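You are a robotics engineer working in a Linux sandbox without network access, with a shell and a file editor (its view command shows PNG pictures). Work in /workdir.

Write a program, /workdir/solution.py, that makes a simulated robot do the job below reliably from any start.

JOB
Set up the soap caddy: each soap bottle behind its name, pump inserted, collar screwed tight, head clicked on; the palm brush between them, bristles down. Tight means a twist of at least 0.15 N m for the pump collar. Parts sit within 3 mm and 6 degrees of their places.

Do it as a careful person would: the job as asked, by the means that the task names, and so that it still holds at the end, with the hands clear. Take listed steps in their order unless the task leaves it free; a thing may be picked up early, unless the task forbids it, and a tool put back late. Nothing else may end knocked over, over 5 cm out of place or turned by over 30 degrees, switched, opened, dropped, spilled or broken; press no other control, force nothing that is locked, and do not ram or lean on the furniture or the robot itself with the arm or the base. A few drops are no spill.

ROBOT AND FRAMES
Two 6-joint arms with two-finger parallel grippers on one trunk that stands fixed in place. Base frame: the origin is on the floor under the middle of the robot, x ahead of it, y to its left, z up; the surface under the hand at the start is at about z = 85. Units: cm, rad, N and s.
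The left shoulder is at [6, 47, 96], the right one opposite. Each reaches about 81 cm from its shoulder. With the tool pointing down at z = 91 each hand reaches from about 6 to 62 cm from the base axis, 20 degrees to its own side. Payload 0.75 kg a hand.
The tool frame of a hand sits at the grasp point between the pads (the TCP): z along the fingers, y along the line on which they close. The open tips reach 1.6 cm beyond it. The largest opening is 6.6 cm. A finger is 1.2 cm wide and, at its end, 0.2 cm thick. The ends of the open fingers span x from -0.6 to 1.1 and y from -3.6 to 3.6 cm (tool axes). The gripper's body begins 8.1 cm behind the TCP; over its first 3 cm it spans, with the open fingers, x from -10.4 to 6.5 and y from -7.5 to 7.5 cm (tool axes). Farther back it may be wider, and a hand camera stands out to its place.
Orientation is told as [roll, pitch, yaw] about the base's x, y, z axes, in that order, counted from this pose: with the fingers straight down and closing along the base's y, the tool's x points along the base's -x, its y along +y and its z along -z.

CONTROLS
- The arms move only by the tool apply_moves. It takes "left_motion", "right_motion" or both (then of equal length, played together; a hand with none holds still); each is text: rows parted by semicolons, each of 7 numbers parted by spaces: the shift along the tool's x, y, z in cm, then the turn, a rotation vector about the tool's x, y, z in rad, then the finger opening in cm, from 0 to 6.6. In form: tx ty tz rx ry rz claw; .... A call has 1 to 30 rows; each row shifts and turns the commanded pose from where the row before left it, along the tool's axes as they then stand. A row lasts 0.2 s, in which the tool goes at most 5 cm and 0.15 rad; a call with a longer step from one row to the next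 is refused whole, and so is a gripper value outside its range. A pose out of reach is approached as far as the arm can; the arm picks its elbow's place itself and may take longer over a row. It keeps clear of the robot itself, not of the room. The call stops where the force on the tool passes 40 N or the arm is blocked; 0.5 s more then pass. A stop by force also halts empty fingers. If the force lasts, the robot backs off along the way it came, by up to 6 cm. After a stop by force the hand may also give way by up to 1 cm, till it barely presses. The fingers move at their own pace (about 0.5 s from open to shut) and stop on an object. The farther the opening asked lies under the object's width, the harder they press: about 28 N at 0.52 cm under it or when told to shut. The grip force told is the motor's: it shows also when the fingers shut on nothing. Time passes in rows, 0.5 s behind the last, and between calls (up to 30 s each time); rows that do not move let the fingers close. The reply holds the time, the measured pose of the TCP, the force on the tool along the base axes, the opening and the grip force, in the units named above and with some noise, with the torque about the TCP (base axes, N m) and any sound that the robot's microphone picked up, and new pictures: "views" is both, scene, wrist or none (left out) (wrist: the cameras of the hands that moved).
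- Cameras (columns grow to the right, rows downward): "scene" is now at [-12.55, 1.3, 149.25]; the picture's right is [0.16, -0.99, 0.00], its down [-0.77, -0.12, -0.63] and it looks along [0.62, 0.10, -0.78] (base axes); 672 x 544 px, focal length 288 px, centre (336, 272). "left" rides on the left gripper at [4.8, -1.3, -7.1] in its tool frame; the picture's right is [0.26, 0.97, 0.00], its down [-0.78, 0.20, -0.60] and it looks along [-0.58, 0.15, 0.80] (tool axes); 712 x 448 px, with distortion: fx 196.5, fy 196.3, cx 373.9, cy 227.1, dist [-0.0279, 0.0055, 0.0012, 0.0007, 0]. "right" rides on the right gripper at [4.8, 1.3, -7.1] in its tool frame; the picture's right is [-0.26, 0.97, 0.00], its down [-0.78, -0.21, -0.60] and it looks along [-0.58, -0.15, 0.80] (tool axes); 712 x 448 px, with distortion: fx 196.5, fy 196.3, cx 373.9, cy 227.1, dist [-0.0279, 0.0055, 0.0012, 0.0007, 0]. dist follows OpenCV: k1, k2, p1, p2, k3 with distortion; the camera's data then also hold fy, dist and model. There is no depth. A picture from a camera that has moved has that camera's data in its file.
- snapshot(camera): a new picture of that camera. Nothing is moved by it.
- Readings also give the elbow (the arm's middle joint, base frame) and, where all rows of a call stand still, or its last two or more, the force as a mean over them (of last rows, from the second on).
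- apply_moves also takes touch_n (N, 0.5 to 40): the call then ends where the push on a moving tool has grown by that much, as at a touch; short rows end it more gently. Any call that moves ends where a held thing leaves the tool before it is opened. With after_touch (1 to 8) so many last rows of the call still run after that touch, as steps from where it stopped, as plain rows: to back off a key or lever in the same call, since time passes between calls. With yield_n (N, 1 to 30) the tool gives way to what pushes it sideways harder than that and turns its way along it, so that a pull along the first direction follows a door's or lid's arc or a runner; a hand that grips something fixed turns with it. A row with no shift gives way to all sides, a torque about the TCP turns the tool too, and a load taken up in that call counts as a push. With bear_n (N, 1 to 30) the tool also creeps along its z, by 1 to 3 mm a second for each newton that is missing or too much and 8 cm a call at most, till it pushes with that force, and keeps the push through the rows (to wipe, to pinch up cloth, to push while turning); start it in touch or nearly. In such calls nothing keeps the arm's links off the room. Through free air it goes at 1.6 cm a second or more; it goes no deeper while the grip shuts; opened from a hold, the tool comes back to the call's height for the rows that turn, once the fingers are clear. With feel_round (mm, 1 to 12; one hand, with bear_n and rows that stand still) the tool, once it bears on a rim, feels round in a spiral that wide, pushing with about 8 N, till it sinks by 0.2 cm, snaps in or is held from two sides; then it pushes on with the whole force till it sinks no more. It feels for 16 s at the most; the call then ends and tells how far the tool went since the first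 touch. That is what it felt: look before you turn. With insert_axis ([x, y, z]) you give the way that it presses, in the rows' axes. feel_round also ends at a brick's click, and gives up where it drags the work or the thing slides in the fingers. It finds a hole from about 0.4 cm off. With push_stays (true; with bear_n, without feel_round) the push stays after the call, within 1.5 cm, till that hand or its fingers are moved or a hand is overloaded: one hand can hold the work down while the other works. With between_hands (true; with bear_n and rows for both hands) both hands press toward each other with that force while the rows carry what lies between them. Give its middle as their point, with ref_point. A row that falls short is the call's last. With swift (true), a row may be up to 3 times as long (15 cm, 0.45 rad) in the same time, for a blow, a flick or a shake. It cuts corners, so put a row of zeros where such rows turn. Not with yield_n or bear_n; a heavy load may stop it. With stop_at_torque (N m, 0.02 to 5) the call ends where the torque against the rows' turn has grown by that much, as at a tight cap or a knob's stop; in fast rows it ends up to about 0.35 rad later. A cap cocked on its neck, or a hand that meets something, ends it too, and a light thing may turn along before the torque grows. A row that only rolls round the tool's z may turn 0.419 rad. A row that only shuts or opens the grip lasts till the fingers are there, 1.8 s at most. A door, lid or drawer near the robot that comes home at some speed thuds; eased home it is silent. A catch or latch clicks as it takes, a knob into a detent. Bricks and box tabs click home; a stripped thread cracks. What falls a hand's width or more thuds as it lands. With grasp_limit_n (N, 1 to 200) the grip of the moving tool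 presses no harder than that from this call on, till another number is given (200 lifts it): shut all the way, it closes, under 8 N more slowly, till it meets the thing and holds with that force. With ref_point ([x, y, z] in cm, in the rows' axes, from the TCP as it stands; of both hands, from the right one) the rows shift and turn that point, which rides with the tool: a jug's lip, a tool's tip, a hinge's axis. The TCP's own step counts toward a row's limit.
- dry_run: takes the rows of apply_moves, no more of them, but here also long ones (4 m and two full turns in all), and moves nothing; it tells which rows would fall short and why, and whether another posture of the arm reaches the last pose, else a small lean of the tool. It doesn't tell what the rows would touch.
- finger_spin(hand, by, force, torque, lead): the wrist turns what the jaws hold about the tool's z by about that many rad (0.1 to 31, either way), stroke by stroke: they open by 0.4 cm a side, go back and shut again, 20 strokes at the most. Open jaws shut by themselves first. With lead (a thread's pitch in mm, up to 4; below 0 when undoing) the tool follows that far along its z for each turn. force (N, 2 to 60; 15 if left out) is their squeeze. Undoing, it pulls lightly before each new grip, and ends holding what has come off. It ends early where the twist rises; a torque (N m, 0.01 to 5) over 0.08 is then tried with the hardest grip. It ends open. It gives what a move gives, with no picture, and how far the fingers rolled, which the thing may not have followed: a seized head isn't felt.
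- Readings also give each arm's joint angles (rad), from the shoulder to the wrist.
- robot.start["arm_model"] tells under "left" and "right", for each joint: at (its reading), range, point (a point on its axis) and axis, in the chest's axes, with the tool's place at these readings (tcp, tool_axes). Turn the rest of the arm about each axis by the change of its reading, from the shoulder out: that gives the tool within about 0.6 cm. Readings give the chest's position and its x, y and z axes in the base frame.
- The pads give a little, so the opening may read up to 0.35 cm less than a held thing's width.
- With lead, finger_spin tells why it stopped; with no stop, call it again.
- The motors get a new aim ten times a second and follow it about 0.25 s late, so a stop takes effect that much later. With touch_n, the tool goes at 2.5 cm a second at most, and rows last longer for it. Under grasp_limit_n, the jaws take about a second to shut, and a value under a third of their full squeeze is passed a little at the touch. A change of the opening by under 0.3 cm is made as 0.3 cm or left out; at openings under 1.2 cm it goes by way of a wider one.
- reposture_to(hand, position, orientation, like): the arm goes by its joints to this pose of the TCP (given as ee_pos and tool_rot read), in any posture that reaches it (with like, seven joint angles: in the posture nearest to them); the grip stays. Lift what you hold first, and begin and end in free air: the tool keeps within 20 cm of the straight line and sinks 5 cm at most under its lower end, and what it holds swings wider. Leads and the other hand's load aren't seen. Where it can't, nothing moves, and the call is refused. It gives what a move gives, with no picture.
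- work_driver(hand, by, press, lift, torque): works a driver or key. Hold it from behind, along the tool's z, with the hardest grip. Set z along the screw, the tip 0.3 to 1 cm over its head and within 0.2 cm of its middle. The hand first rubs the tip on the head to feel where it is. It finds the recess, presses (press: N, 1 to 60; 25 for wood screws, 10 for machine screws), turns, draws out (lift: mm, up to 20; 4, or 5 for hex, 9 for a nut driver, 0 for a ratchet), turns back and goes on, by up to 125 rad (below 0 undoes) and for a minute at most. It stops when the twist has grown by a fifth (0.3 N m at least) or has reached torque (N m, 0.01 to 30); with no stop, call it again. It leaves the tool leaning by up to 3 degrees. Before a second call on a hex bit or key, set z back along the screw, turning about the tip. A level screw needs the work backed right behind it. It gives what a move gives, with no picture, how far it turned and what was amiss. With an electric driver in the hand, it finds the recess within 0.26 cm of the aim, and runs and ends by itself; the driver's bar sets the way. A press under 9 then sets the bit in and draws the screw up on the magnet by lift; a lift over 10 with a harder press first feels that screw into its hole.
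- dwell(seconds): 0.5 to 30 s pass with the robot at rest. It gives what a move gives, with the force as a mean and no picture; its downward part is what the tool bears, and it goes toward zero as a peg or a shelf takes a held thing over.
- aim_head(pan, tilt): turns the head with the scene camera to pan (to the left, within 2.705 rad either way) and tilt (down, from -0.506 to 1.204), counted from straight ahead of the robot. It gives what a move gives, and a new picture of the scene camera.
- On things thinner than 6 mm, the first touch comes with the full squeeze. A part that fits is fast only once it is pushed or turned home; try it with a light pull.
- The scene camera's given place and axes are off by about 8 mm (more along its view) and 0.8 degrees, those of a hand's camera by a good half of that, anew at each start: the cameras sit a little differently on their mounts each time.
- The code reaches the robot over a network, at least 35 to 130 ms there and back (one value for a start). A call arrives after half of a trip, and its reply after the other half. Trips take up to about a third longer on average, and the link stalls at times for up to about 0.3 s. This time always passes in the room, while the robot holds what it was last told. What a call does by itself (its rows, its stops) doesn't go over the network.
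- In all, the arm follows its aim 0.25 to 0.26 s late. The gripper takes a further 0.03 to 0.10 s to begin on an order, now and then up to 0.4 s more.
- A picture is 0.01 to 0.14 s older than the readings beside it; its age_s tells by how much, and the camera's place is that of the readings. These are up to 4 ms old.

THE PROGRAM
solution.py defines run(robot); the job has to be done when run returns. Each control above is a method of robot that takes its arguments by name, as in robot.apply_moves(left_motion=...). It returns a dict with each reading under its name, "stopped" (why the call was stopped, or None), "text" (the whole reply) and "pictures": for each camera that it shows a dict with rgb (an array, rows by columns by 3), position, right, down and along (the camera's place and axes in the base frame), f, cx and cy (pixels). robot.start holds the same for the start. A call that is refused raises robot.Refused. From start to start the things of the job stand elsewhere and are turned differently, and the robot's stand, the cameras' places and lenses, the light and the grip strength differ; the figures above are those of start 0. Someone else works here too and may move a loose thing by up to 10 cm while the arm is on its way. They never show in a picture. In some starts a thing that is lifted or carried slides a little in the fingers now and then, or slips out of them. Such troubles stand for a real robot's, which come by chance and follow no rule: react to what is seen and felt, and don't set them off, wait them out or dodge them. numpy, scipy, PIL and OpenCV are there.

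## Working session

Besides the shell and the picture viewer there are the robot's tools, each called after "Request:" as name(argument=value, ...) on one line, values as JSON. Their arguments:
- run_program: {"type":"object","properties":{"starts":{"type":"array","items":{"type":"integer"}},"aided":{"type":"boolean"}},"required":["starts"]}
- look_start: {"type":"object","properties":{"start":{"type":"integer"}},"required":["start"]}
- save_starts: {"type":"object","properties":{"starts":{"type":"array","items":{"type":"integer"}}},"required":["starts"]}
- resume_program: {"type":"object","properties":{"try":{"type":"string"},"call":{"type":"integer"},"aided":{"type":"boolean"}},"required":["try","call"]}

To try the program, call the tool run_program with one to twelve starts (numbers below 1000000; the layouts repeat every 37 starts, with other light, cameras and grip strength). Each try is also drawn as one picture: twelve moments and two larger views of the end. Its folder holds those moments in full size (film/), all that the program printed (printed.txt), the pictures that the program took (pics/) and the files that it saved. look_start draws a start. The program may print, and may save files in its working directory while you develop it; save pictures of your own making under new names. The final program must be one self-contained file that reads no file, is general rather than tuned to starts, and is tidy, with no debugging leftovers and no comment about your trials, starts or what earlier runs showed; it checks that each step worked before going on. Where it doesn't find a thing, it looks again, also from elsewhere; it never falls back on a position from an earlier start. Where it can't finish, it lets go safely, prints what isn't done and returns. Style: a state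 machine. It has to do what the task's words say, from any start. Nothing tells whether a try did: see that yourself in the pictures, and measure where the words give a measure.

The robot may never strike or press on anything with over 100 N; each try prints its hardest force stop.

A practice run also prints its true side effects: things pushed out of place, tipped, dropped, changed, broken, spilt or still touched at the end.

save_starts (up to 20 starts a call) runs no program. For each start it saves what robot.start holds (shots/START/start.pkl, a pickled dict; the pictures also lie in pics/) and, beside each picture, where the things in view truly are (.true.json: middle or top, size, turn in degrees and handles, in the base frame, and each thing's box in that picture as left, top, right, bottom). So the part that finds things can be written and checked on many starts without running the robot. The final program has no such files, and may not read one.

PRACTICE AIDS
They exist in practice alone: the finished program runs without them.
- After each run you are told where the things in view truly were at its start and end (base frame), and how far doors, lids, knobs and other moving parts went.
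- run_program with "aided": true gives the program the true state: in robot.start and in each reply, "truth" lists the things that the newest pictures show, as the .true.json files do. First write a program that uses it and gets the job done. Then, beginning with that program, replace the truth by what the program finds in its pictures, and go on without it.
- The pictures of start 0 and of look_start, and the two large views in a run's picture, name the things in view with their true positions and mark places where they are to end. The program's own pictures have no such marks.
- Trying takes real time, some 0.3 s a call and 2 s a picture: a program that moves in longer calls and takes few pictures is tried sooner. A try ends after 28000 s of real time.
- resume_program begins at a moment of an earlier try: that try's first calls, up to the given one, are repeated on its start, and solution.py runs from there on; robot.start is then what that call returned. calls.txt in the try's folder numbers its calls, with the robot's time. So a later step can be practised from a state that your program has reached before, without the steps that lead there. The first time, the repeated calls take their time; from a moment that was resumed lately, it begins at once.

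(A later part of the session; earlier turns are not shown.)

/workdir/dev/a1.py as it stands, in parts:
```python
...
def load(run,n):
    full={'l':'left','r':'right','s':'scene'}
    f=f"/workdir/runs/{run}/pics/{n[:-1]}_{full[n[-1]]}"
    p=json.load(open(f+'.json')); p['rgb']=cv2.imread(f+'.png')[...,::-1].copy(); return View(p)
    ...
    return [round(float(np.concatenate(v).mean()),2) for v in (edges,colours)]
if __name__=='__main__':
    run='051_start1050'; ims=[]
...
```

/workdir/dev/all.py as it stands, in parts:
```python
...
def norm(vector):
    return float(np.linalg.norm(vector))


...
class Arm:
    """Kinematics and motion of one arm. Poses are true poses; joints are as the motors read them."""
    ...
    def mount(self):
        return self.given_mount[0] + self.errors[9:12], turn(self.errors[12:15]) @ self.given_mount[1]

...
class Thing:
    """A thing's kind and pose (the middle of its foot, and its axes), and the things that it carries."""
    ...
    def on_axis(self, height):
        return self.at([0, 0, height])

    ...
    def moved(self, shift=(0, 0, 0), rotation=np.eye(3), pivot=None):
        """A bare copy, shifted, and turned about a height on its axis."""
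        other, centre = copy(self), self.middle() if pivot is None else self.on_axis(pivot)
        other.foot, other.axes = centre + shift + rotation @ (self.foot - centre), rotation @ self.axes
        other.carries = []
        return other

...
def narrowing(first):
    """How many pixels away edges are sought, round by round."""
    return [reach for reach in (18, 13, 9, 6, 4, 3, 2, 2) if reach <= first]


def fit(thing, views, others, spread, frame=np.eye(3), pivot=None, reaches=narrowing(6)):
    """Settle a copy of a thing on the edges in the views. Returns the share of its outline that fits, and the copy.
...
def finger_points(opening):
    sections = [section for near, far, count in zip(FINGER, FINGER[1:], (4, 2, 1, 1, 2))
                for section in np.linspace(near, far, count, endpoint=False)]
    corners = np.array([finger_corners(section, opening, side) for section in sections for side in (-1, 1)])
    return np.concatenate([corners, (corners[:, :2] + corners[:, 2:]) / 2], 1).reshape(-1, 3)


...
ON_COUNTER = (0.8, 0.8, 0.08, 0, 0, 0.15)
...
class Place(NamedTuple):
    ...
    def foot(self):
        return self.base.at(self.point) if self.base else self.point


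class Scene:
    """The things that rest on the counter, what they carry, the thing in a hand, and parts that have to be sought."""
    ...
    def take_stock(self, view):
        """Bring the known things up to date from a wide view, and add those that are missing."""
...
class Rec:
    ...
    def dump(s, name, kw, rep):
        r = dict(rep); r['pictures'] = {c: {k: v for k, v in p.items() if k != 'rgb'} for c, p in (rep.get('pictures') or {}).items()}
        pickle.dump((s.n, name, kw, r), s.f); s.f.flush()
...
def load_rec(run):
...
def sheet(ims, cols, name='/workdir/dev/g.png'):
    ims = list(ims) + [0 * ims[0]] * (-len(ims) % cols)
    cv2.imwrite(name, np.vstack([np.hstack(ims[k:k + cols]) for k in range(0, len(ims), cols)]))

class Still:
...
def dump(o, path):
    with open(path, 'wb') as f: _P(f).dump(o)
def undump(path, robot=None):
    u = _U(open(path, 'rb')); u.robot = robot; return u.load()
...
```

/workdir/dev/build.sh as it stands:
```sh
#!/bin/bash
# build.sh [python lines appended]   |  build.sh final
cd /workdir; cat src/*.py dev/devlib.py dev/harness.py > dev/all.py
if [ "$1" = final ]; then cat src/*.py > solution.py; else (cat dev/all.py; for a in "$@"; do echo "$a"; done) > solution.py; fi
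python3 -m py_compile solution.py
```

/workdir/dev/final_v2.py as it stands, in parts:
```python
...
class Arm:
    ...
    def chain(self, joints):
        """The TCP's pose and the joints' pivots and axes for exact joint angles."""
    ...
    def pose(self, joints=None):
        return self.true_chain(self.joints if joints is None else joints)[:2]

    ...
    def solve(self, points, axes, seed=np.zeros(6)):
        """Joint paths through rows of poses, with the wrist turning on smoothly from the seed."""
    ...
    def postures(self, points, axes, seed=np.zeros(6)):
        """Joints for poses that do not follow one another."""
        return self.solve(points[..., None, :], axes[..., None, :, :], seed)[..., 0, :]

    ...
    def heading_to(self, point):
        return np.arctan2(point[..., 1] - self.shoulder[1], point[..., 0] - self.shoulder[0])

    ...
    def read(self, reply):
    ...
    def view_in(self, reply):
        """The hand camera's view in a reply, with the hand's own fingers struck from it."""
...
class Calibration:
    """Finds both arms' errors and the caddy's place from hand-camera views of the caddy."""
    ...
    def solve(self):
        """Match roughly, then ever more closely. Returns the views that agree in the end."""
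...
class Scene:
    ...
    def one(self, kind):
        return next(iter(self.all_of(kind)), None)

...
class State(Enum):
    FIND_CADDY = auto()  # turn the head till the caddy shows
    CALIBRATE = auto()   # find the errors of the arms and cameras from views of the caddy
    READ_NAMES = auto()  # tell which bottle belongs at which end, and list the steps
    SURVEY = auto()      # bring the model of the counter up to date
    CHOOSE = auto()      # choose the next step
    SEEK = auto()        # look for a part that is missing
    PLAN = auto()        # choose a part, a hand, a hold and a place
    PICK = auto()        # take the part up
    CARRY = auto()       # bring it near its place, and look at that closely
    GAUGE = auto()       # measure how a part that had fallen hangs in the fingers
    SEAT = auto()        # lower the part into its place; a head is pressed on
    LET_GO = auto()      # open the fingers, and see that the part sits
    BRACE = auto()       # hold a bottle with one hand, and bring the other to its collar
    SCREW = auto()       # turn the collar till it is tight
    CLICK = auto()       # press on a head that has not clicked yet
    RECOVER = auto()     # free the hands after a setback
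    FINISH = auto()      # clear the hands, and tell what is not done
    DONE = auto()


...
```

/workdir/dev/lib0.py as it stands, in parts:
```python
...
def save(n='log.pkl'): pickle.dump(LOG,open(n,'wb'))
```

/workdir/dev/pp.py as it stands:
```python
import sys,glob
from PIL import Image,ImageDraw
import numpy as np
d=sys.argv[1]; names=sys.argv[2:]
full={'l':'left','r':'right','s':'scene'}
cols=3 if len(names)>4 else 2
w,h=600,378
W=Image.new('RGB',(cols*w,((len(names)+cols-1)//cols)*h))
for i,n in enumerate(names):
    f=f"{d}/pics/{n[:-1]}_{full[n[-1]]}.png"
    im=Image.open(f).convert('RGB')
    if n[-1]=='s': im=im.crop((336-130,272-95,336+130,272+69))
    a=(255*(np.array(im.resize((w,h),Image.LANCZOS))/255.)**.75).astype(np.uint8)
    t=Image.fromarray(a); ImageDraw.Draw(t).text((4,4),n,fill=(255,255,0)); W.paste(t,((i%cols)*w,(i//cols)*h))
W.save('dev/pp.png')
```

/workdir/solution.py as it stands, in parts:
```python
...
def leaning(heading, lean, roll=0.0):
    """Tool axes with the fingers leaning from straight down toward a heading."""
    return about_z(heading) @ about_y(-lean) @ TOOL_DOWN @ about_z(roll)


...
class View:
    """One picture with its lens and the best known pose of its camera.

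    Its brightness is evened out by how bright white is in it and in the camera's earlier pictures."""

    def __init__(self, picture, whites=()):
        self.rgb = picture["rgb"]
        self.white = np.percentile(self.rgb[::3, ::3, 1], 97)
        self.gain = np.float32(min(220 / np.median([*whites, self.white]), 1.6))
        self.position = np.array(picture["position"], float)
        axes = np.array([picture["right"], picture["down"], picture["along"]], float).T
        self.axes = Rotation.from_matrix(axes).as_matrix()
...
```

```bash
cd /workdir && cp -r src dev/src_v2 && bash dev/build.sh "STOP = lambda job, st: st is State.RECOVER or (st is State.CARRY and job.step.kind == 'head')" && cat src/d_calib.py | sed -n 1,108p
```

```text
# ---------------------------------------------------------------- calibration

ERROR_SPREAD = np.r_[[0.02, 0.015, 0.015, 0.04, 0.04, 0.04], [1.0] * 3, [0.4, 0.4, 0.7], [0.008] * 3]


def rough_match(view, caddy, spread):
    """Match the caddy's outline to edges by one turn of the camera. Returns points, edge pixels and normals."""
    slope = slope_of(view.tint(WHITE), 2.0) * view.free[..., None]
    outline = caddy.outline(view, step=0.6)
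    normals, local = view.outline(*outline)[1], view.local(outline[0])
    angles, sight = np.arange(-spread, spread + 1e-6, 0.012), unit(view.local(caddy.middle()))
    swings = Rotation.from_rotvec([(a, b, 0) for a, b in product(angles, angles)]).as_matrix()
    rolls = np.linspace(-0.6, 0.6, 9) * spread
    pixels = view.pixels(local @ np.vstack([turn(roll * sight) @ swings for roll in rolls]))
    falls = np.clip(-(sample(slope, pixels) * normals).sum(-1), -10, 60)
    best = np.argmax(falls.sum(1))
    good = falls[best] > 15
    return outline[0][good], pixels[best, good], normals[good]


def lock_on_caddy(view, caddy):
    """Turn and shift a view's camera till the caddy's outline lies on its edges. Returns the share that fits."""
    origin, prior, matches, share = view.position, np.diag([2.0] * 3 + [100.0] * 3), rough_match(view, caddy, 0.04), 0.0
    for reach in (20, 5, 4, 3, 2, 2):
        misfit, gradient = misfit_of(view, *matches)
        jacobian = -np.c_[gradient, cross(matches[0] - view.position, gradient)]
        weighted = jacobian.T * robust_weights(misfit, reach / 3)
        pull = weighted @ misfit + prior @ np.r_[view.position - origin, 0, 0, 0]
        step = -np.linalg.solve(weighted @ jacobian + prior, pull)
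        view.position, view.axes = view.position + step[:3], turn(step[3:]) @ view.axes
        matches, seen = match_edges(view, caddy, (), min(reach, 4), 18)
        share = (np.abs(misfit_of(view, *matches)[0]) < 1).sum() / max(seen, 70)
    return share


def error_jacobian(arm, joints, points, gradient):
    """How the misfit of points that stand in the room changes with the arm's errors."""
    (_, axes, pivots, hinges), camera = arm.true_chain(joints), arm.camera_pose(joints)[0]
    by_joints = np.stack([(cross(hinge, points - pivot) * gradient).sum(1) for pivot, hinge in zip(pivots, hinges)], 1)
    return -np.c_[by_joints, gradient, gradient @ axes, cross(points - camera, gradient) @ axes]


def telling_postures(arm, postures, marks, count):
    """The postures whose views of the marks tell most about the arm's errors, in an order that keeps the ways short."""
    lessons = []
    for joints in postures:
        points = marks[in_view(arm, joints, marks)]
        sights = points - arm.camera_pose(joints)[0]
        gradient = across(sights) / np.linalg.norm(sights, axis=1)[:, None, None]
        jacobian = 100 * error_jacobian(arm, joints, np.repeat(points, 3, 0), gradient.reshape(-1, 3))
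        lessons.append(jacobian.T @ jacobian / len(marks))
    lessons, known, chosen = np.array(lessons), np.diag(ERROR_SPREAD ** -2.0), []
    for _ in range(min(count, len(postures))):
        gains = np.linalg.slogdet(known + lessons)[1]
        gains[chosen] = -np.inf
        chosen.append(int(np.argmax(gains)))
        known = known + lessons[chosen[-1]]
    ordered = [max(chosen, key=lambda k: in_view(arm, postures[k], marks).sum())]
    while len(ordered) < len(chosen):
        ordered.append(min(set(chosen) - set(ordered), key=lambda k: np.abs(postures[k] - postures[ordered[-1]]).max()))
    return postures[ordered]


class Calibration:
    """Finds both arms' errors and the caddy's place from hand-camera views of the caddy."""

    def __init__(self, arms, caddy, views):
        self.arms, self.caddy, self.first_caddy, self.views = arms, caddy, caddy.moved(), views
        # For each arm its errors and the bias of its camera's edges; then the caddy's shift and turn.
        self.state, self.spread = np.zeros(35), np.r_[ERROR_SPREAD, 0.3, ERROR_SPREAD, 0.3, 1.5, 1.5, 0.03]
        self.apply()

    def apply(self):
        self.arms[0].errors, self.arms[1].errors = self.state[:15], self.state[16:31]
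        shift, rotation = np.r_[self.state[32:34], 0], about_z(self.state[34])
        self.caddy.place(self.first_caddy.foot + shift, rotation @ self.first_caddy.axes)
        for view in self.views:
            view.position, view.axes = view.arm.camera_pose(view.joints)

    def solve(self):
        """Match roughly, then ever more closely. Returns the views that agree in the end."""
        for spread in (0.2, 0.06):
            self.adjust([rough_match(view, self.caddy, spread) for view in self.views], (40, 20, 10, 5, 3))
        for reach in (8, 6, 4, 3, 2, 2, 2):
            matches = [match_edges(view, self.caddy, (), reach, 18)[0] for view in self.views]
            shares = self.adjust(matches, (reach / 3,) * 2)
        return [view for view, share in zip(self.views, shares) if share > 0.75]

    def adjust(self, matches, scales):
        """Gauss-Newton steps over all views. Returns for each view the share of its edges that fit."""
        matches = [(self.caddy.local(points), edges, normals) for points, edges, normals in matches]
        for scale in scales:
            normal, pull, shares = np.diag(self.spread ** -2.0), self.state / self.spread ** 2, []
            for view, (points, edges, normals) in zip(self.views, matches):
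                first, points = 16 * self.arms.index(view.arm), self.caddy.at(points)
                misfit, gradient = misfit_of(view, points, edges, normals)
                misfit, jacobian = misfit + self.state[first + 15], np.zeros((len(points), 35))
                jacobian[:, first:first + 15] = error_jacobian(view.arm, view.joints, points, gradient)
                jacobian[:, first + 15] = 1.0
                jacobian[:, 32:] = np.c_[gradient[:, :2], cross(points - self.caddy.foot, gradient)[:, 2]]
                weighted = jacobian.T * robust_weights(misfit, scale) * 2.0 / max(1.0, scale) ** 2
                normal, pull = normal + weighted @ jacobian, pull + weighted @ misfit
                shares.append((np.abs(misfit) < 1).sum() / max(len(misfit), 40))
            self.state = self.state - np.linalg.solve(normal, pull)
            self.apply()
        return shares
```

Request:
run_program(starts=[1054,1050], aided=true)

```text
start 1054: the program ran to its end; ended at 919 s after 552 calls; force stops 0; side effects: sc head0 is still touched; picture: runs/053_start1054/film.png
truly, at the start (base frame, cm): soap caddy middle [53.1, 12.8, 86.5], turned -89.0 degrees; dish soap bottle middle [49.8, 39.9, 90.8], turned -17.0 degrees; pump insert middle [53.5, -11.3, 91.9], turned -101.0 degrees; hand soap bottle middle [55.1, 30.6, 90.8], turned -65.0 degrees; pump insert middle [52.5, -16.8, 91.9], turned -101.0 degrees; palm brush middle [43.3, -12.7, 88.7], turned -95.0 degrees; pump collar middle [43.5, 17.7, 85.9], turned -92.0 degrees; pump head middle [43.0, 9.2, 86.1], turned -66.0 degrees; pump collar middle [43.0, 30.1, 85.9], turned -57.0 degrees; pump head middle [43.7, -2.1, 86.1], turned -85.0 degrees; pump stand middle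 [53.0, -14.0, 89.7], turned -101.0 degrees
truly, at the end (base frame, cm): soap caddy middle [53.1, 12.8, 86.5], turned -89.0 degrees; dish soap bottle middle [53.1, 20.3, 91.6], turned 38.0 degrees; pump insert middle [53.1, 20.3, 94.9], turned 9.0 degrees; hand soap bottle middle [53.2, 5.4, 91.6], turned -85.0 degrees; pump insert middle [53.3, 5.5, 94.9], turned -100.0 degrees; palm brush middle [43.3, -12.7, 88.7], turned -95.0 degrees; pump collar middle [53.1, 20.3, 97.1], turned -31.0 degrees; pump head middle [43.1, 9.1, 89.1], turned -65.0 degrees; pump collar middle [53.2, 5.4, 97.1], turned 172.0 degrees; pump head middle [43.7, -2.1, 86.1], turned -85.0 degrees; pump stand middle [53.1, -14.1, 89.7], turned -101.0 degrees; dish cloth middle [76.2, 6.8, 85.3], its own corners [[62.5, 19.0, 85.5], [63.8, -5.9, 85.3], [88.8, -4.9, 85.5], [87.7, 20.0, 85.4]], 100% lying open; scrubbing brush middle [70.7, 33.1, 89.2], turned -20.0 degrees; sink stopper middle [69.0, 45.0, 86.9], turned -90.0 degrees; rice cooker heat dial middle [83.3, -11.0, 90.2], turned to 210.0 degrees (shut 210.0, open 0.0)
truly, parts that move: rice cooker heat dial turns from 210 (shut) to 0 (open) degrees: 210 at the start, 210 to 210 on the way, 210 at the end; left store cupboard door turns from 0 (shut) to 108 (open) degrees: 0 at the start, 0 to 0 on the way, 0 at the end

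start 1050: the program ran to its end; ended at 958 s after 566 calls; force stops 0; side effects: sc head0 is still touched; picture: runs/053_start1050/film.png
truly, at the start (base frame, cm): soap caddy middle [57.7, 0.6, 86.5], turned -92.0 degrees; dish soap bottle middle [52.2, 33.7, 90.8], turned -64.0 degrees; pump insert middle [47.9, -15.9, 91.9], turned -69.0 degrees; hand soap bottle middle [54.5, 19.7, 90.8], turned -105.0 degrees; pump insert middle [49.9, -21.1, 91.9], turned -69.0 degrees; palm brush middle [73.5, -25.2, 88.7], turned 178.0 degrees; pump collar middle [40.6, 8.8, 85.9], turned -96.0 degrees; pump head middle [46.2, -1.8, 86.1], turned -178.0 degrees; pump collar middle [46.1, 12.5, 85.9], turned -165.0 degrees; pump head middle [48.9, -8.3, 86.1], turned -102.0 degrees; pump stand middle [48.9, -18.5, 89.7], turned -69.0 degrees
truly, at the end (base frame, cm): soap caddy middle [57.6, 0.5, 86.5], turned -91.0 degrees; dish soap bottle middle [57.7, 8.0, 91.6], turned -107.0 degrees; pump insert middle [57.7, 8.1, 94.9], turned -53.0 degrees; hand soap bottle middle [57.5, -6.9, 91.6], turned -111.0 degrees; pump insert middle [57.5, -6.9, 94.9], turned 6.0 degrees; palm brush middle [73.5, -25.2, 88.7], turned 178.0 degrees; pump collar middle [57.5, -6.9, 97.1], turned -136.0 degrees; pump head middle [46.2, -1.8, 88.8], turned -178.0 degrees; pump collar middle [57.7, 8.0, 97.1], turned 100.0 degrees; pump head middle [48.9, -8.3, 86.1], turned -102.0 degrees; pump stand middle [48.9, -18.4, 89.7], turned -68.0 degrees; dish cloth middle [76.2, -3.2, 85.3], its own corners [[62.5, 9.0, 85.5], [63.8, -15.9, 85.3], [88.8, -14.9, 85.5], [87.7, 10.0, 85.4]], 100% lying open; scrubbing brush middle [70.7, 23.1, 89.2], turned -20.0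 degrees; rice cooker heat dial middle [83.3, -21.0, 90.2], turned to 210.0 degrees (shut 210.0, open 0.0); sink stopper middle [69.0, 35.0, 86.9], turned -90.0 degrees
truly, parts that move: rice cooker heat dial turns from 210 (shut) to 0 (open) degrees: 210 at the start, 210 to 210 on the way, 210 at the end; left store cupboard door turns from 0 (shut) to 108 (open) degrees: 0 at the start, 0 to 0 on the way, 0 at the end; right store cupboard door turns from 0 (shut) to 108 (open) degrees: 0 at the start, 0 to 0 on the way, 0 at the end
```

```bash
cd /workdir && cp dev/final_v2.py solution.py; cat > dev/a2.py <<'EOF'
import glob
exec(open('/workdir/dev/a1.py').read().split("if __name__")[0])
def jobs(run): return sorted(glob.glob(f'/workdir/runs/{run}/job_*.pkl'),key=lambda f:int(f.split('job_')[1].split('.')[0]))
def handview(arm,run,n,gap=6.6):
    full={'l':'left','r':'right'}
    f=f"/workdir/runs/{run}/pics/{n[:-1]}_{full[n[-1]]}"
    p=json.load(open(f+'.json')); p['rgb']=cv2.imread(f+'.png')[...,::-1].copy(); v=View(p)
    keep=arm.errors; arm.errors=np.zeros(15)
    axes=v.axes@arm.given_mount[1].T; point=v.position-axes@arm.given_mount[0]
    arm.joints=arm.postures(point,axes); arm.errors=keep; arm.gap=gap
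    return arm.view_in({'pictures':{arm.name:p}})
def replay(run,ref,names):
    job,_=undump([f for f in jobs(ref) if 'CALIBRATE' in f][0])
    caddy=job.scene.one('caddy'); arms=dict(zip('lr',job.arms))
    views=[handview(arms[n[-1]],run,n) for n in names]
    c=Calibration(job.arms,caddy,views); ok=c.solve()
    return job,views,ok
if __name__=='__main__':
    names='007l 009l 012l 014l 017l 020l 024l 027l 029l 033r 036r 038r 041r 043r 047r 050r 052r 055r'.split()
    job,views,ok=replay('051_start1054','053_start1054',names)
    ref,_=undump([f for f in jobs('053_start1054') if 'READ_NAMES' in f][0])
    print(len(ok),job.scene.one('caddy').foot,ref.scene.one('caddy').foot,len(ref.name_views))
    for a,b in zip(job.arms,ref.arms):
        print(a.errors);print(b.errors)
        for p in ([43.5,17.7,87],[53,-11,96],[53,20,96]):
            q=b.postures(np.array(p,float),leaning(b.heading_to(np.array(p)),.5)); print('  ',p,a.pose(q)[0]-b.pose(q)[0], 'raw',b.chain(q)[0])
EOF
python3 dev/a2.py; grep -n "PICK seat the collar" -A14 runs/053_start1054/log.txt | cut -c1-130 | grep -v "  fit" | head -24; grep inspect runs/053_start105*/log.txt | cut -c5-110
```

```text
142:[127] PICK seat the collar of the dish bottle t=None cpu=26
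147-  [129] locate True 1 caddy:3.1,3.1,1.8 y-0 dish bottle:4.1,2.7,1.1
152-  [131] locate True 2 caddy:3.2,2.5,1.1 y-0 dish bottle:4.2,2.6,0.9
--
175:[153] PICK seat the collar of the dish bottle t=None cpu=31
178-  [155] locate True 1 collar:3.8,4.3,1.0
181-  [157] locate True 2 collar:4.1,2.9,-0.1
184-  [160] locate True 3 collar:4.1,2.9,-0.2
185-  [162] grip left 0 3.3
187-[164] CARRY seat the collar of the dish bottle t=287.8 cpu=31
189-  [166] hold 3.3 True collar:2.7,3.4,1.5 tilt 0.4
--
413:[382] PICK seat the collar of the hand bottle t=None cpu=45
416-  [384] locate True 1 collar:5.3,1.3,0.1
419-  [386] locate True 2 collar:4.9,1.4,-0.9
422-  [389] locate True 3 collar:4.9,1.4,-0.8
423-  [392] grip left 0 3.3
425-[394] CARRY seat the collar of the hand bottle t=658.4 cpu=46
427-  [396] hold 3.3 True collar:4.1,2.0,0.7 tilt 1.0
/053_start1050/log.txt:  [75] inspect [0.59 0.06] dish bottle:4.1,-2.0,-0.7
/053_start1050/log.txt:  [126] inspect [ 0.73 -0.09] insert:5.0,-1.9,0.8
/053_start1050/log.txt:  [163] inspect [ 0.73 -0.01] collar:4.9,-2.3,-0.5
/053_start1050/log.txt:  [329] inspect [0.36 0.03] hand bottle:3.4,-2.5,-0.3
/053_start1050/log.txt:  [387] inspect [0.7 0. ] insert:4.6,-2.2,-0.1
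/053_start1050/log.txt:  [414] inspect [0.69 0.1 ] hand bottle:5.0,-4.0,0.0
/053_start1050/log.txt:  [457] inspect [0.64 0.13] collar:2.5,-0.5,-0.2
/053_start1050/log.txt:  [553] inspect [0.52 0.07] hand bottle:3.8,-2.8,-0.1
/053_start1054/log.txt:  [75] inspect [ 0.53 -0.04] dish bottle:2.8,2.4,0.3
/053_start1054/log.txt:  [123] inspect [ 0.62 -0.19] insert:4.6,2.2,0.6
/053_start1054/log.txt:  [151] inspect [0.64 0.14] dish bottle:3.0,6.0,0.0
/053_start1054/log.txt:  [184] inspect [0.63 0.25] collar:1.5,3.0,-0.1
/053_start1054/log.txt:  [287] inspect [ 0.65 -0.01] dish bottle:3.1,2.8,0.4
/053_start1054/log.txt:  [327] inspect [0.66 0.01] hand bottle:2.4,3.1,-0.4
/053_start1054/log.txt:  [378] inspect [ 0.7  -0.07] insert:4.4,0.3,-0.2
/053_start1054/log.txt:  [414] inspect [0.71 0.01] collar:3.2,2.4,0.1Traceback (most recent call last):
  File "/workdir/dev/a2.py", line 20, in <module>
    job,views,ok=replay('051_start1054','053_start1054',names)
                 ~~~~~~^^^^^^^^^^^^^^^^^^^^^^^^^^^^^^^^^^^^^^^
  File "/workdir/dev/a2.py", line 13, in replay
    job,_=undump([f for f in jobs(ref) if 'CALIBRATE' in f][0])
          ~~~~~~^^^^^^^^^^^^^^^^^^^^^^^^^^^^^^^^^^^^^^^^^^^^^^^
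  File "<string>", line 2406, in undump
AttributeError: Can't get attribute 'Refused' on <module '__main__' from '/workdir/dev/a2.py'>
```

```bash
cd /workdir && sed -i 's/^def jobs(run)/class Refused(Exception): pass\ndef jobs(run)/' dev/a2.py && python3 dev/a2.py
```

```text
18 [53.445 12.965 85.   ] [53.482 12.951 85.   ] 18
[ 0.025  0.004 -0.006 -0.069 -0.068 -0.134 -0.923  0.182 -0.24   0.224  0.017  0.298  0.004  0.     0.005]
[ 0.024  0.008 -0.008 -0.069 -0.067 -0.135 -0.928  0.097 -0.057  0.181  0.073  0.357  0.006  0.001  0.005]
   [43.5, 17.7, 87] [-0.041  0.066 -0.079] raw [43.61  18.834 86.574]
   [53, -11, 96] [-0.031  0.041 -0.022] raw [48.756 -4.406 93.785]
   [53, 20, 96] [-0.046  0.061 -0.067] raw [52.851 20.81  95.598]
[-0.006  0.001  0.     0.009  0.035 -0.006  0.912  0.172 -0.021 -0.626 -0.421  0.8   -0.003 -0.003  0.   ]
[-0.006 -0.001  0.001  0.009  0.036 -0.007  0.901  0.263 -0.131 -0.683 -0.499  0.808 -0.006 -0.002  0.   ]
   [43.5, 17.7, 87] [-0.033 -0.066 -0.002] raw [40.443 14.236 86.852]
   [53, -11, 96] [ 0.004 -0.043  0.02 ] raw [ 52.451 -10.663  96.463]
   [53, 20, 96] [-0.024 -0.053 -0.   ] raw [45.013  9.955 93.317]
```

```bash
cd /workdir && cat > dev/a3.py <<'EOF'
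exec(open('/workdir/dev/a2.py').read().split("\nif __name__")[0])
names='007l 009l 012l 014l 017l 020l 024l 027l 029l 033r 036r 038r 041r 043r 047r 050r 052r 055r'.split()
run='051_start1054'
job,views,ok=replay(run,'053_start1054',names)
a=job.arms[0]; e=a.errors.copy(); a.errors=np.zeros(15)
rot=Rotation.from_euler('xyz',[-0.096,-0.37,-0.302]).as_matrix()@np.diag([-1,1,-1])
q=a.postures(np.array([44.29,18.67,86.45]),rot); a.errors=e
p,ax=a.pose(q); print('q',q,'cal',p,'lean',np.arccos(-ax[2,2]),'y axis',ax[:,1]); print('tips',(p+finger_points(5.0)@ax.T)[:,2].min())
for group in (['378l','380l','383l'],['391l','393l','396l']):
    c=Thing('collar',[43.8,18,85]); vs=[]
    for n in group:
        vs.append(handview(a,run,n,5.0)); s,c=max((fit(c,vs,(),ON_COUNTER,reaches=narrowing(f)) for f in (6,18)),key=first_item)
        p,ax=a.pose(); print(n,round(s,2),c.foot,'tool',p,np.arccos(-ax[2,2]).round(2),ax[:,1])
EOF
python3 dev/a3.py
```

```text
q [ 0.651  0.342  1.843 -0.061  0.577  0.376] cal [44.15  17.445 86.803] lean 0.4573190363592114 y axis [0.509 0.861 0.   ]
tips 84.96959233830081
378l 0.94 [43.791 18.211 85.084] tool [49.118 22.155 90.083] 0.43 [0.515 0.857 0.008]
380l 0.81 [43.845 18.046 84.947] tool [43.434 13.588 90.834] 0.44 [0.504 0.864 0.01 ]
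383l 0.84 [43.847 18.025 84.939] tool [42.777 18.481 88.631] 0.44 [ 0.505  0.863 -0.002]
391l 1.0 [43.856 18.189 85.074] tool [50.266 21.383 90.807] 0.45 [0.771 0.637 0.   ]
393l 0.9 [43.841 18.058 84.965] tool [41.518 14.512 90.489] 0.44 [ 0.779  0.627 -0.002]
396l 0.95 [43.839 18.052 84.957] tool [42.772 18.794 89.016] 0.45 [ 0.776  0.63  -0.003]
```

```bash
cd /workdir && cat >> dev/a3.py <<'EOF'
for n in '408l 420l 437l 450l 467l 484l'.split():
    v=handview(a,run,n,5.0); p,ax=a.pose(); s,c=fit(Thing('collar',[43.85,18.03,85]),[v],(),ON_COUNTER,reaches=narrowing(18))
    aim=c.on_axis(1.25)-ax@[0.3,0,0.8]-3*ax[:,2]; print(n,round(s,2),c.foot,'off aim',p-aim,np.arccos(-ax[2,2]).round(2),'q',a.joints)
ref,_=undump([f for f in jobs('053_start1054') if 'READ_NAMES' in f][0]); b=ref.arms[0]
for n,name,kw,rep in load_rec('/workdir/runs/053_start1054'):
    if 158<=n<=163 or 387<=n<=392:
        b.read(rep); print(n,b.pose()[0],b.force,kw.get('left_motion','').count(';')+1,kw.get('views'))
EOF
python3 dev/a3.py | tail -18
```

```text
408l 1.0 [43.709 17.961 85.068] off aim [ 0.598 -0.389 -1.147] 0.44 q [ 0.762  0.341  1.761 -0.373  0.838  1.185]
420l 1.0 [43.861 17.797 85.039] off aim [ 0.835  1.934 -0.76 ] 0.44 q [ 0.746  0.709  1.112 -0.281  1.654  2.325]
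437l 1.0 [44.762 17.729 85.063] off aim [-0.347 -0.51  -0.762] 0.46 q [ 0.458  0.365  1.717  0.568  0.906 -1.1  ]
450l 1.0 [44.905 17.624 85.056] off aim [-1.868 -0.526 -0.598] 0.46 q [ 0.463  0.697  1.134  0.457  1.631 -2.076]
467l 1.0 [44.283 18.169 85.07 ] off aim [ 1.723  0.762 -0.615] 0.44 q [ 0.776  0.519  1.443 -0.402  1.251  1.785]
484l 0.4 [44.109 18.721 84.978] off aim [-1.105 11.146 -1.384] 0.46 q [ 0.152  0.314  1.827  0.605  1.135 -1.729]
158 [40.907 19.52  94.604] [ 1.6 -2.  -0.2] 2 None
159 [42.562 18.761 89.522] [-2.8  1.5  0.1] 4 None
160 [42.586 18.74  89.53 ] [-2.94  1.67  0.  ] 1 wrist
161 [43.867 18.189 87.167] [-2.4  2.6  0.9] 4 None
162 [43.996 18.061 87.21 ] [-2.42  1.57  0.41] 3 None
163 [44.025 18.039 87.177] [-2.27  1.41  0.56] 1 wrist
387 [42.401 25.195 93.306] [-3.   3.3  0.1] 4 None
388 [43.197 28.335 89.405] [0.3 0.1 1.6] 4 None
389 [43.161 28.37  89.292] [-0.44  0.48  0.57] 1 wrist
390 [43.643 30.013 87.217] [-0.9 -0.6  0.9] 4 None
391 [43.558 29.945 86.956] [-0.4  1.3  0.3] 2 None
392 [43.476 29.959 86.881] [0.4  0.27 0.81] 3 None
```

```bash
cd /workdir && sed -i '/^for group/,$d' dev/a3.py && cat >> dev/a3.py <<'EOF'
for n,pad,h in (('071l',(0.35,0,0.2),92.2),('111l',(0.3,0,0.7),96.8),('315l',(0.35,0,0.2),93.0)):
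    v=handview(a,run,n,5.0); p,ax=a.pose(); print(n,'gripped point',p+ax@pad,'wanted z',h,'lean',np.arccos(-ax[2,2]).round(2))
for x0 in (84.0,84.3,84.6):
    c=Thing('collar',[43.8,18,x0]); vs=[]
    for n in ['378l','380l','383l']:
        vs.append(handview(a,run,n,5.0)); s,c=max((fit(c,vs,(),ON_COUNTER,reaches=narrowing(f)) for f in (6,18)),key=first_item)
    print(x0,round(s,2),c.foot)
for dx,dy in product((-1.2,0,1.2),repeat=2):
    c=Thing('collar',[43.8+dx,18+dy,85]); vs=[]; out=''
    for n in ['378l','380l','383l']:
        vs.append(handview(a,run,n,5.0)); s,c=max((fit(c,vs,(),ON_COUNTER,reaches=narrowing(f)) for f in (6,18)),key=first_item); out+=f' {s:.2f} {c.foot[2]:.2f}'
    print(dx,dy,out)
EOF
python3 dev/a3.py | tail -15
```

```text
071l gripped point [50.942 39.855 91.346] wanted z 92.2 lean 0.45
111l gripped point [ 54.3   -11.843  96.235] wanted z 96.8 lean 1.66
315l gripped point [53.935 20.197 92.139] wanted z 93.0 lean 0.45
84.0 0.83 [43.848 18.024 84.935]
84.3 0.83 [43.847 18.025 84.937]
84.6 0.84 [43.847 18.025 84.939]
-1.2 -1.2  0.09 85.00 0.12 84.96 0.12 84.96
-1.2 0  0.49 85.08 0.81 84.95 0.84 84.94
-1.2 1.2  0.11 85.00 0.07 85.00 0.18 84.98
0 -1.2  0.04 85.01 0.09 85.00 0.12 84.94
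0 0  0.94 85.08 0.81 84.95 0.84 84.94
0 1.2  0.24 85.01 0.81 84.94 0.84 84.94
1.2 -1.2  0.07 85.00 0.09 85.00 0.10 84.96
1.2 0  0.94 85.08 0.81 84.95 0.84 84.94
1.2 1.2  0.06 85.00 0.07 85.00 0.11 84.98
```

```bash
cd /workdir && cat > dev/a4.py <<'EOF'
exec(open('/workdir/dev/a2.py').read().split("\nif __name__")[0])
names='007l 009l 012l 014l 017l 020l 024l 027l 029l 033r 036r 038r 041r 043r 047r 050r 052r 055r'.split()
run='051_start1054'; ref='053_start1054'
good,_=undump([f for f in jobs(ref) if 'READ_NAMES' in f][0])
sc=Scene(); sc.take_stock(load(run,'004s')); c0=sc.one('caddy'); print(c0.foot,c0.axes[:2,0])
for shift in ([0,0,0],[.3,0,0],[0,.3,0],[-.3,0,0]):
    job,_=undump([f for f in jobs(ref) if 'CALIBRATE' in f][0]); arms=dict(zip('lr',job.arms))
    views=[handview(arms[n[-1]],run,n) for n in names]
    caddy=c0.moved(shift); ok=Calibration(job.arms,caddy,views).solve()
    a,b=job.arms[0],good.arms[0]; p=np.array([43.5,17.7,87]); q=b.postures(p,leaning(b.heading_to(p),.5))
    print([n for n,v in zip(names,views) if v not in ok],caddy.foot,a.errors,a.pose(q)[0]-b.pose(q)[0])
EOF
python3 dev/a4.py
```

```text
[53.42  13.761 85.   ] [0. 1.]
[] [53.445 12.965 85.   ] [ 0.025  0.004 -0.006 -0.069 -0.068 -0.134 -0.923  0.182 -0.24   0.224  0.017  0.298  0.004  0.     0.005] [-0.041  0.066 -0.079]
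[] [53.501 12.96  85.   ] [ 0.025  0.004 -0.006 -0.069 -0.068 -0.134 -0.863  0.183 -0.24   0.224  0.017  0.298  0.004  0.     0.005] [ 0.016  0.063 -0.079]
[] [53.44  13.037 85.   ] [ 0.025  0.004 -0.006 -0.069 -0.068 -0.134 -0.943  0.232 -0.241  0.225  0.017  0.298  0.004  0.     0.005] [-0.048  0.134 -0.079]
[] [53.389 12.97  85.   ] [ 0.025  0.004 -0.006 -0.069 -0.068 -0.134 -0.983  0.18  -0.24   0.225  0.016  0.298  0.004  0.     0.005] [-0.097  0.07  -0.079]
```

```bash
cd /workdir && cat > dev/a5.py <<'EOF'
exec(open('/workdir/dev/a2.py').read().split("\nif __name__")[0])
ref='053_start1054'
good,_=undump([f for f in jobs(ref) if 'READ_NAMES' in f][0]); a=good.arms[0]
rec=load_rec('/workdir/runs/'+ref)
for n,name,kw,rep in rec[50:66]:
    if 'left' in rep['pictures']:
        f=os.path.basename(rep['pictures']['left']['file']); a.read(rep); p,ax=a.pose(); j=a.joints.copy()
        handview(a,ref,f[:3]+'l',5.0); print(n,f,p,a.pose()[0],'gripped',p+ax@(0.35,0,0.2),a.gap)
for run in ('051_start1054',ref):
    print(open(f'/workdir/runs/{run}/pics/000_left.json').read()[:150])
for n in '061l 064l 067l 071l 074l 077l 079l 093l'.split():
    handview(a,'051_start1054',n,5.0); p,ax=a.pose(); print(n,p,p+ax@(0.35,0,0.2))
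EOF
python3 dev/a5.py
```

```text
52 067_left.png [49.084 40.161 94.982] [49.077 40.14  95.055] gripped [48.853 40.159 94.652] 5.0
55 071_left.png [50.617 40.122 92.442] [50.611 40.116 92.48 ] gripped [50.387 40.124 92.11 ] 5.0
58 074_left.png [54.038 12.803 96.863] [54.044 12.763 96.891] gripped [53.821 12.892 96.535] 5.0
60 077_left.png [53.879 20.289 97.816] [53.906 20.252 97.864] gripped [53.661 20.368 97.486] 5.0
62 079_left.png [53.742 20.367 97.491] [53.72  20.309 97.518] gripped [53.525 20.449 97.162] 5.0
{"position": [26.24, 15.81, 113.9], "right": [-0.2552, 0.9667, 0.0192], "down": [0.7839, 0.1952, 0.5893], "along": [0.566, 0.1655, -0.8076], "f": 196.
{"position": [26.24, 15.81, 113.9], "right": [-0.2552, 0.9667, 0.0192], "down": [0.7839, 0.1952, 0.5893], "along": [0.566, 0.1655, -0.8076], "f": 196.
061l [52.038 39.365 95.389] [51.651 39.369 95.277]
064l [49.299 39.608 96.584] [49.072 39.608 96.251]
067l [49.307 39.718 94.408] [49.073 39.717 94.08 ]
071l [51.205 39.808 91.766] [50.975 39.806 91.435]
074l [53.997 11.931 95.79 ] [53.788 12.057 95.469]
077l [54.318 19.54  96.711] [54.108 19.656 96.387]
079l [54.15  19.615 96.852] [53.942 19.734 96.528]
093l [53.184 20.454 95.312] [52.976 20.568 94.986]
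```

```bash
cd /workdir && nproc && cat > dev/a6.py <<'EOF'
exec(open('/workdir/dev/a2.py').read().split("\nif __name__")[0])
from multiprocessing import Pool
names='007l 009l 012l 014l 017l 020l 024l 027l 029l 033r 036r 038r 041r 043r 047r 050r 052r 055r'.split()
run='051_start1054'; ref='053_start1054'
good,_=undump([f for f in jobs(ref) if 'READ_NAMES' in f][0])
sc=Scene(); sc.take_stock(load(run,'004s')); c0=sc.one('caddy')
def trial(seed):
    rng=np.random.default_rng(seed)
    job,_=undump([f for f in jobs(ref) if 'CALIBRATE' in f][0]); arms=dict(zip('lr',job.arms))
    views=[handview(arms[n[-1]],run,n) for n in names]
    for v in views: v.joints=v.joints+rng.normal(0,0.0008,6)
    caddy=c0.moved(np.r_[rng.normal(0,.2,2),0]); ok=Calibration(job.arms,caddy,views).solve()
    a,b=job.arms[0],good.arms[0]; p=np.array([52,30,93.]); q=b.postures(p,leaning(b.heading_to(p),.5))
    return f"{[n for n,v in zip(names,views) if v not in ok]} {a.pose(q)[0]-b.pose(q)[0]}"
with Pool(4) as P: print(*P.map(trial,range(16)),sep='\n')
EOF
OMP_NUM_THREADS=1 python3 dev/a6.py
```

```text
2
['017l'] [-0.053  0.055 -0.246]
['017l'] [-0.006  0.083 -0.126]
[] [-0.049 -0.073 -0.057]
[] [-0.025  0.147 -0.149]
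['017l', '052r'] [-0.04   0.188 -0.184]
['017l'] [-0.085  0.015  0.047]
['017l'] [-0.059  0.083 -0.075]
[] [-0.138  0.104 -0.035]
[] [-0.237 -0.162  0.12 ]
[] [-0.019  0.068 -0.042]
[] [ 0.023  0.06  -0.173]
['017l'] [-0.119  0.095  0.111]
['009l', '017l'] [-0.066  0.01  -0.256]
['017l', '052r'] [-0.126  0.008 -0.04 ]
[] [-0.093 -0.016  0.142]
[] [-0.231  0.105  0.027]
```

```bash
cd /workdir && head -46 runs/051_start1054/calls.txt | awk '{printf "%s:%s ", $1,$2}'; echo; python3 dev/pp.py runs/051_start1054 007l 009l 012l 014l 017l 020l 024l 027l 029l; python3 - <<'EOF'
import json
for n in '007 009 012 014 017 020 024 027 029'.split():
    j=json.load(open(f'/workdir/runs/051_start1054/pics/{n}_left.json')); print(n,j['position'],j['along'],j['age_s'])
EOF
python3 -c "
from PIL import Image
Image.open('/workdir/dev/pp.png').resize((1200,756)).save('/workdir/dev/pp.png')"
```

```text
1:2.4 2:5.8 3:6.9 4:17.7 5:18.4 6:20.4 7:21.1 8:25.3 9:26.1 10:30.1 11:30.8 12:32.4 13:33.2 14:39.5 15:40.3 16:46.9 17:48.7 18:49.4 19:54.3 20:55.0 21:57.4 22:58.2 23:63.8 24:68.1 25:68.8 26:70.4 27:71.2 28:72.9 29:73.7 30:78.1 31:78.9 32:81.1 33:81.8 34:88.4 35:90.0 36:90.8 37:94.0 38:94.8 39:97.6 40:98.3 41:102.3 42:103.1 43:107.9 44:110.6 45:117.5 46:120.8 
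007 [43.08, 11.37, 108.33] [0.8312, -0.0382, -0.5547] 0.106
009 [51.18, 32.49, 110.92] [0.7127, -0.1004, -0.6943] 0.101
012 [43.49, 25.75, 114.03] [0.7966, 0.0361, -0.6035] 0.096
014 [24.88, 23.35, 104.04] [0.9974, -0.0029, 0.071] 0.106
017 [32.0, 9.64, 103.1] [0.9868, -0.1324, 0.0933] 0.079
020 [65.31, 17.73, 112.36] [0.0897, -0.3718, -0.924] 0.099
024 [29.34, 33.49, 106.08] [0.2092, -0.9774, 0.0281] 0.083
027 [53.57, 26.3, 111.72] [-0.5739, -0.0682, -0.8161] 0.089
029 [40.8, 16.72, 114.08] [0.0532, -0.5648, -0.8235] 0.106
```

View /workdir/dev/pp.png

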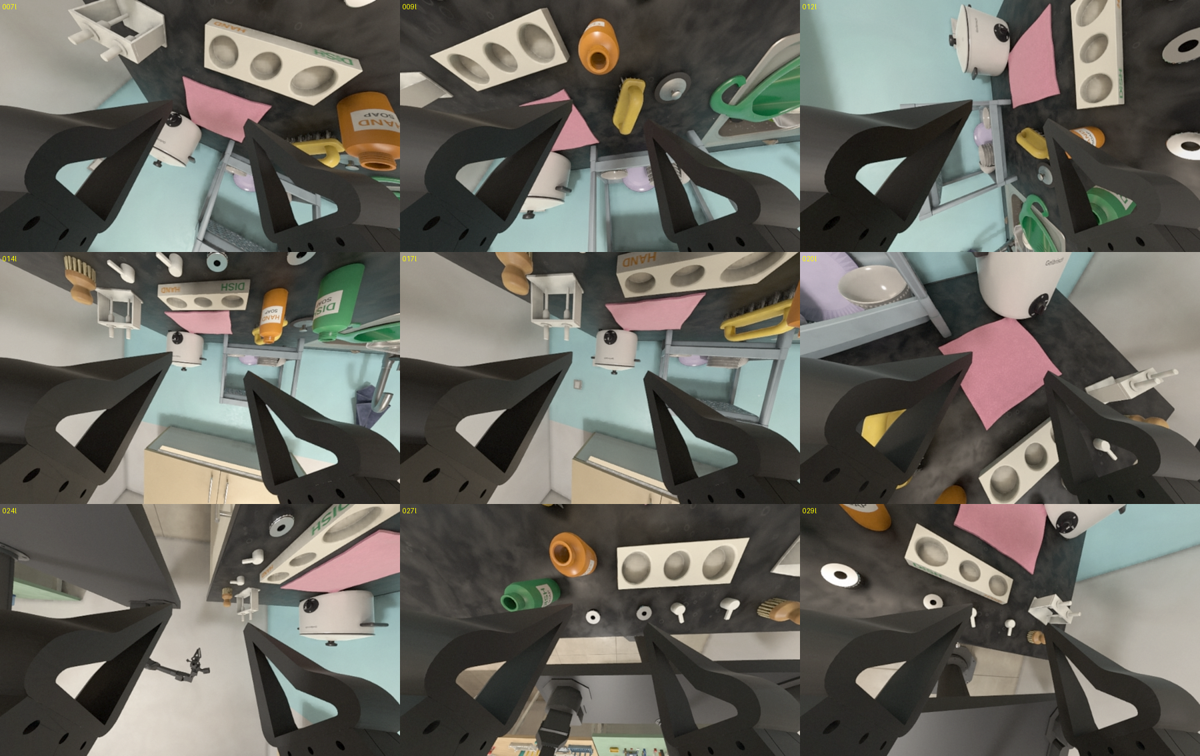

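```bash
cd /workdir && cat > dev/a7.py <<'EOF'
exec(open('/workdir/dev/a2.py').read().split("\nif __name__")[0])
rows=[]
for f in sorted(glob.glob('/workdir/shots/*/start.pkl'))[:60]:
    st=pickle.load(open(f,'rb')); a=Arm(Still(st),'left'); rows.append([a.upper,a.fore,a.hand,a.bend,*a.shoulder,*a.given_mount[0]])
rows=np.array(rows); print(len(rows)); print(rows.min(0)); print(rows.max(0))
ref='053_start1054'
good,_=undump([f for f in jobs(ref) if 'READ_NAMES' in f][0]); a=good.arms[0]
print(a.hand,a.given_mount[0],a.errors)
for n in '007l 009l 012l 014l 017l 020l 024l 027l 029l'.split():
    handview(a,'051_start1054',n); print(n,a.joints)
print([n for n,name,kw,rep in load_rec('/workdir/runs/'+ref)[:45] if 'left' in rep['pictures']])
for v in good.name_views[:9]: print(v.joints)
EOF
python3 dev/a7.py
```

```text
60
[30.581 29.989 19.965  0.196  5.97  46.98  95.98   4.507 -1.371 -7.208]
[30.59  30.009 19.979  0.196  6.02  47.02  96.02   4.884 -1.153 -6.85 ]
19.974831663871413 [ 4.848 -1.309 -7.156] [ 0.024  0.008 -0.008 -0.069 -0.067 -0.135 -0.928  0.097 -0.057  0.181  0.073  0.357  0.006  0.001  0.005]
007l [0.674 0.395 1.203 0.037 1.019 0.756]
009l [ 0.283  0.546  0.83   0.022  1.597 -0.057]
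012l [ 0.311 -0.08   1.938  1.014  0.399  0.614]
014l [ 1.097 -0.329  2.291 -1.166  0.845  1.619]
017l [ 1.08   0.152  1.792 -1.182  0.734  1.531]
020l [0.432 0.656 0.909 0.35  0.696 2.822]
024l [ 0.23  -0.328  2.203  1.038  1.156 -1.693]
027l [ 0.462  0.407  1.057  0.     1.648 -2.843]
029l [ 0.91   0.107  1.552 -0.412  0.936 -1.677]
[0, 5, 7, 9, 11, 13, 15, 18, 20, 22]
[0.672 0.396 1.204 0.04  1.021 0.756]
[ 0.283  0.55   0.819  0.024  1.604 -0.056]
[ 0.309 -0.082  1.943  1.023  0.398  0.604]
[ 1.096 -0.332  2.297 -1.169  0.845  1.618]
[ 1.082  0.151  1.795 -1.183  0.731  1.536]
[0.428 0.652 0.919 0.363 0.7   2.808]
[ 0.234 -0.325  2.207  1.044  1.148 -1.695]
[ 0.459  0.404  1.061 -0.002  1.642 -2.841]
[ 0.906  0.104  1.555 -0.403  0.934 -1.688]
```

```bash
cd /workdir && cat > dev/a8.py <<'EOF'
exec(open('/workdir/dev/a2.py').read().split("\nif __name__")[0])
from multiprocessing import Pool
names='007l 009l 012l 014l 017l 020l 024l 027l 029l 033r 036r 038r 041r 043r 047r 050r 052r 055r'.split()
run='051_start1054'; ref='053_start1054'
good,_=undump([f for f in jobs(ref) if 'READ_NAMES' in f][0])
b=good.arms[1]
handview(b,run,'342r',.8); p,ax=b.pose(); print('right grips insert at',p+ax@(0.3,0,0.7),'true about [53.6,-17.0,96.8]')
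sc=Scene(); sc.take_stock(load(run,'004s')); c0=sc.one('caddy')
job0,_=undump([f for f in jobs(ref) if 'CALIBRATE' in f][0]); arms=dict(zip('lr',job0.arms))
views=[handview(arms[n[-1]],run,n) for n in names]; J=[v.joints for v in views]
def trial(seed):
    rng=np.random.default_rng(seed)
    for v,j in zip(views,J): v.joints=j+rng.normal(0,0.0005,6)+np.r_[rng.normal(0,.001,3),0,0,0]*(seed%2)
    caddy=c0.moved(); ok=Calibration(job0.arms,caddy,views).solve()
    a,b=job0.arms[0],good.arms[0]; p=np.array([52,30,93.]); q=b.postures(p,leaning(b.heading_to(p),.5)); d=a.pose(q)[0]-b.pose(q)[0]
    return norm(d),f"{seed} {[n for n,v in zip(names,views) if v not in ok]} {d} {a.errors}"
with Pool(2) as P: r=sorted(P.map(trial,range(60)))
print(np.round([x[0] for x in r],2)); print(*[x[1] for x in r[-4:]],sep='\n')
EOF
time OMP_NUM_THREADS=1 python3 dev/a8.py
```

```text
right grips insert at [ 54.319 -16.99   96.762] true about [53.6,-17.0,96.8]
[0.04 0.07 0.07 0.07 0.08 0.08 0.09 0.09 0.09 0.1  0.1  0.1  0.1  0.11 0.11 0.11 0.12 0.12 0.12 0.13 0.13 0.13 0.13 0.14 0.14 0.14 0.14 0.14 0.15 0.15 0.16 0.16 0.16
 0.16 0.17 0.17 0.18 0.18 0.19 0.19 0.21 0.21 0.21 0.22 0.23 0.23 0.25 0.27 0.27 0.29 0.29 0.3  0.3  0.31 0.34 0.34 0.34 0.39 0.5  1.02]
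47 [] [-0.156  0.165  0.259] [ 0.026  0.005 -0.    -0.068 -0.072 -0.13  -0.923  0.313  0.297  0.27   0.078  0.571  0.006  0.002  0.005]
49 ['009l', '033r'] [-0.121  0.16   0.33 ] [ 0.026  0.004 -0.003 -0.067 -0.07  -0.129 -0.922  0.345  0.231  0.204  0.225  0.694  0.011  0.002  0.005]
31 ['017l'] [ 0.144  0.126 -0.457] [ 0.021  0.    -0.007 -0.072 -0.062 -0.137 -0.748  0.008 -0.799  0.289 -0.154 -0.147  0.003 -0.004  0.006]
37 ['017l', '024l'] [-0.8    0.414  0.468] [ 0.036 -0.015  0.023 -0.082 -0.076 -0.112 -0.901  0.64   0.329  0.125 -0.228  1.011  0.008  0.001  0.005]
real	1m26.646s
user	2m21.191s
sys	0m15.713s
```

```bash
cd /workdir && cat > dev/b1.py <<'EOF'
exec(open('/workdir/dev/a2.py').read().split("\nif __name__")[0])
fs=sorted(glob.glob('/workdir/runs/*/job_*.READ_NAMES.pkl')); seen={}
for f in fs: seen[f.split('_start')[1].split('/')[0]]=f
print(len(fs),len(seen))
out=[]
for k,f in seen.items():
    try: job,_=undump(f)
    except Exception as e: continue
    run=os.path.dirname(f); n0=int(f.split('job_')[1].split('.')[0])
    rec=[e for e in load_rec(run)[:n0+1]]
    for a in job.arms:
        ps=[e[3]['pictures'][a.name] for e in rec[1:] if a.name in e[3]['pictures']]
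        ims=np.array([cv2.imread(p['file'])[130:330,250:500,::-1] for p in ps[-9:]])
        if len(ims)==9: out.append(dict(start=k,name=a.name,ims=ims,mount=a.mount(),given=a.given_mount,lens={q:ps[0][q] for q in('f','fy','cx','cy','dist')},n=sum(v.arm is a for v in job.name_views)))
pickle.dump(out,open('/workdir/dev/tips.pkl','wb')); print(len(out))
sheet([cv2.resize(o['ims'].max(0)[...,::-1],None,fx=1.6,fy=1.6) for o in out[:8]],4)
EOF
python3 dev/b1.py
```

```text
102 60
120
```

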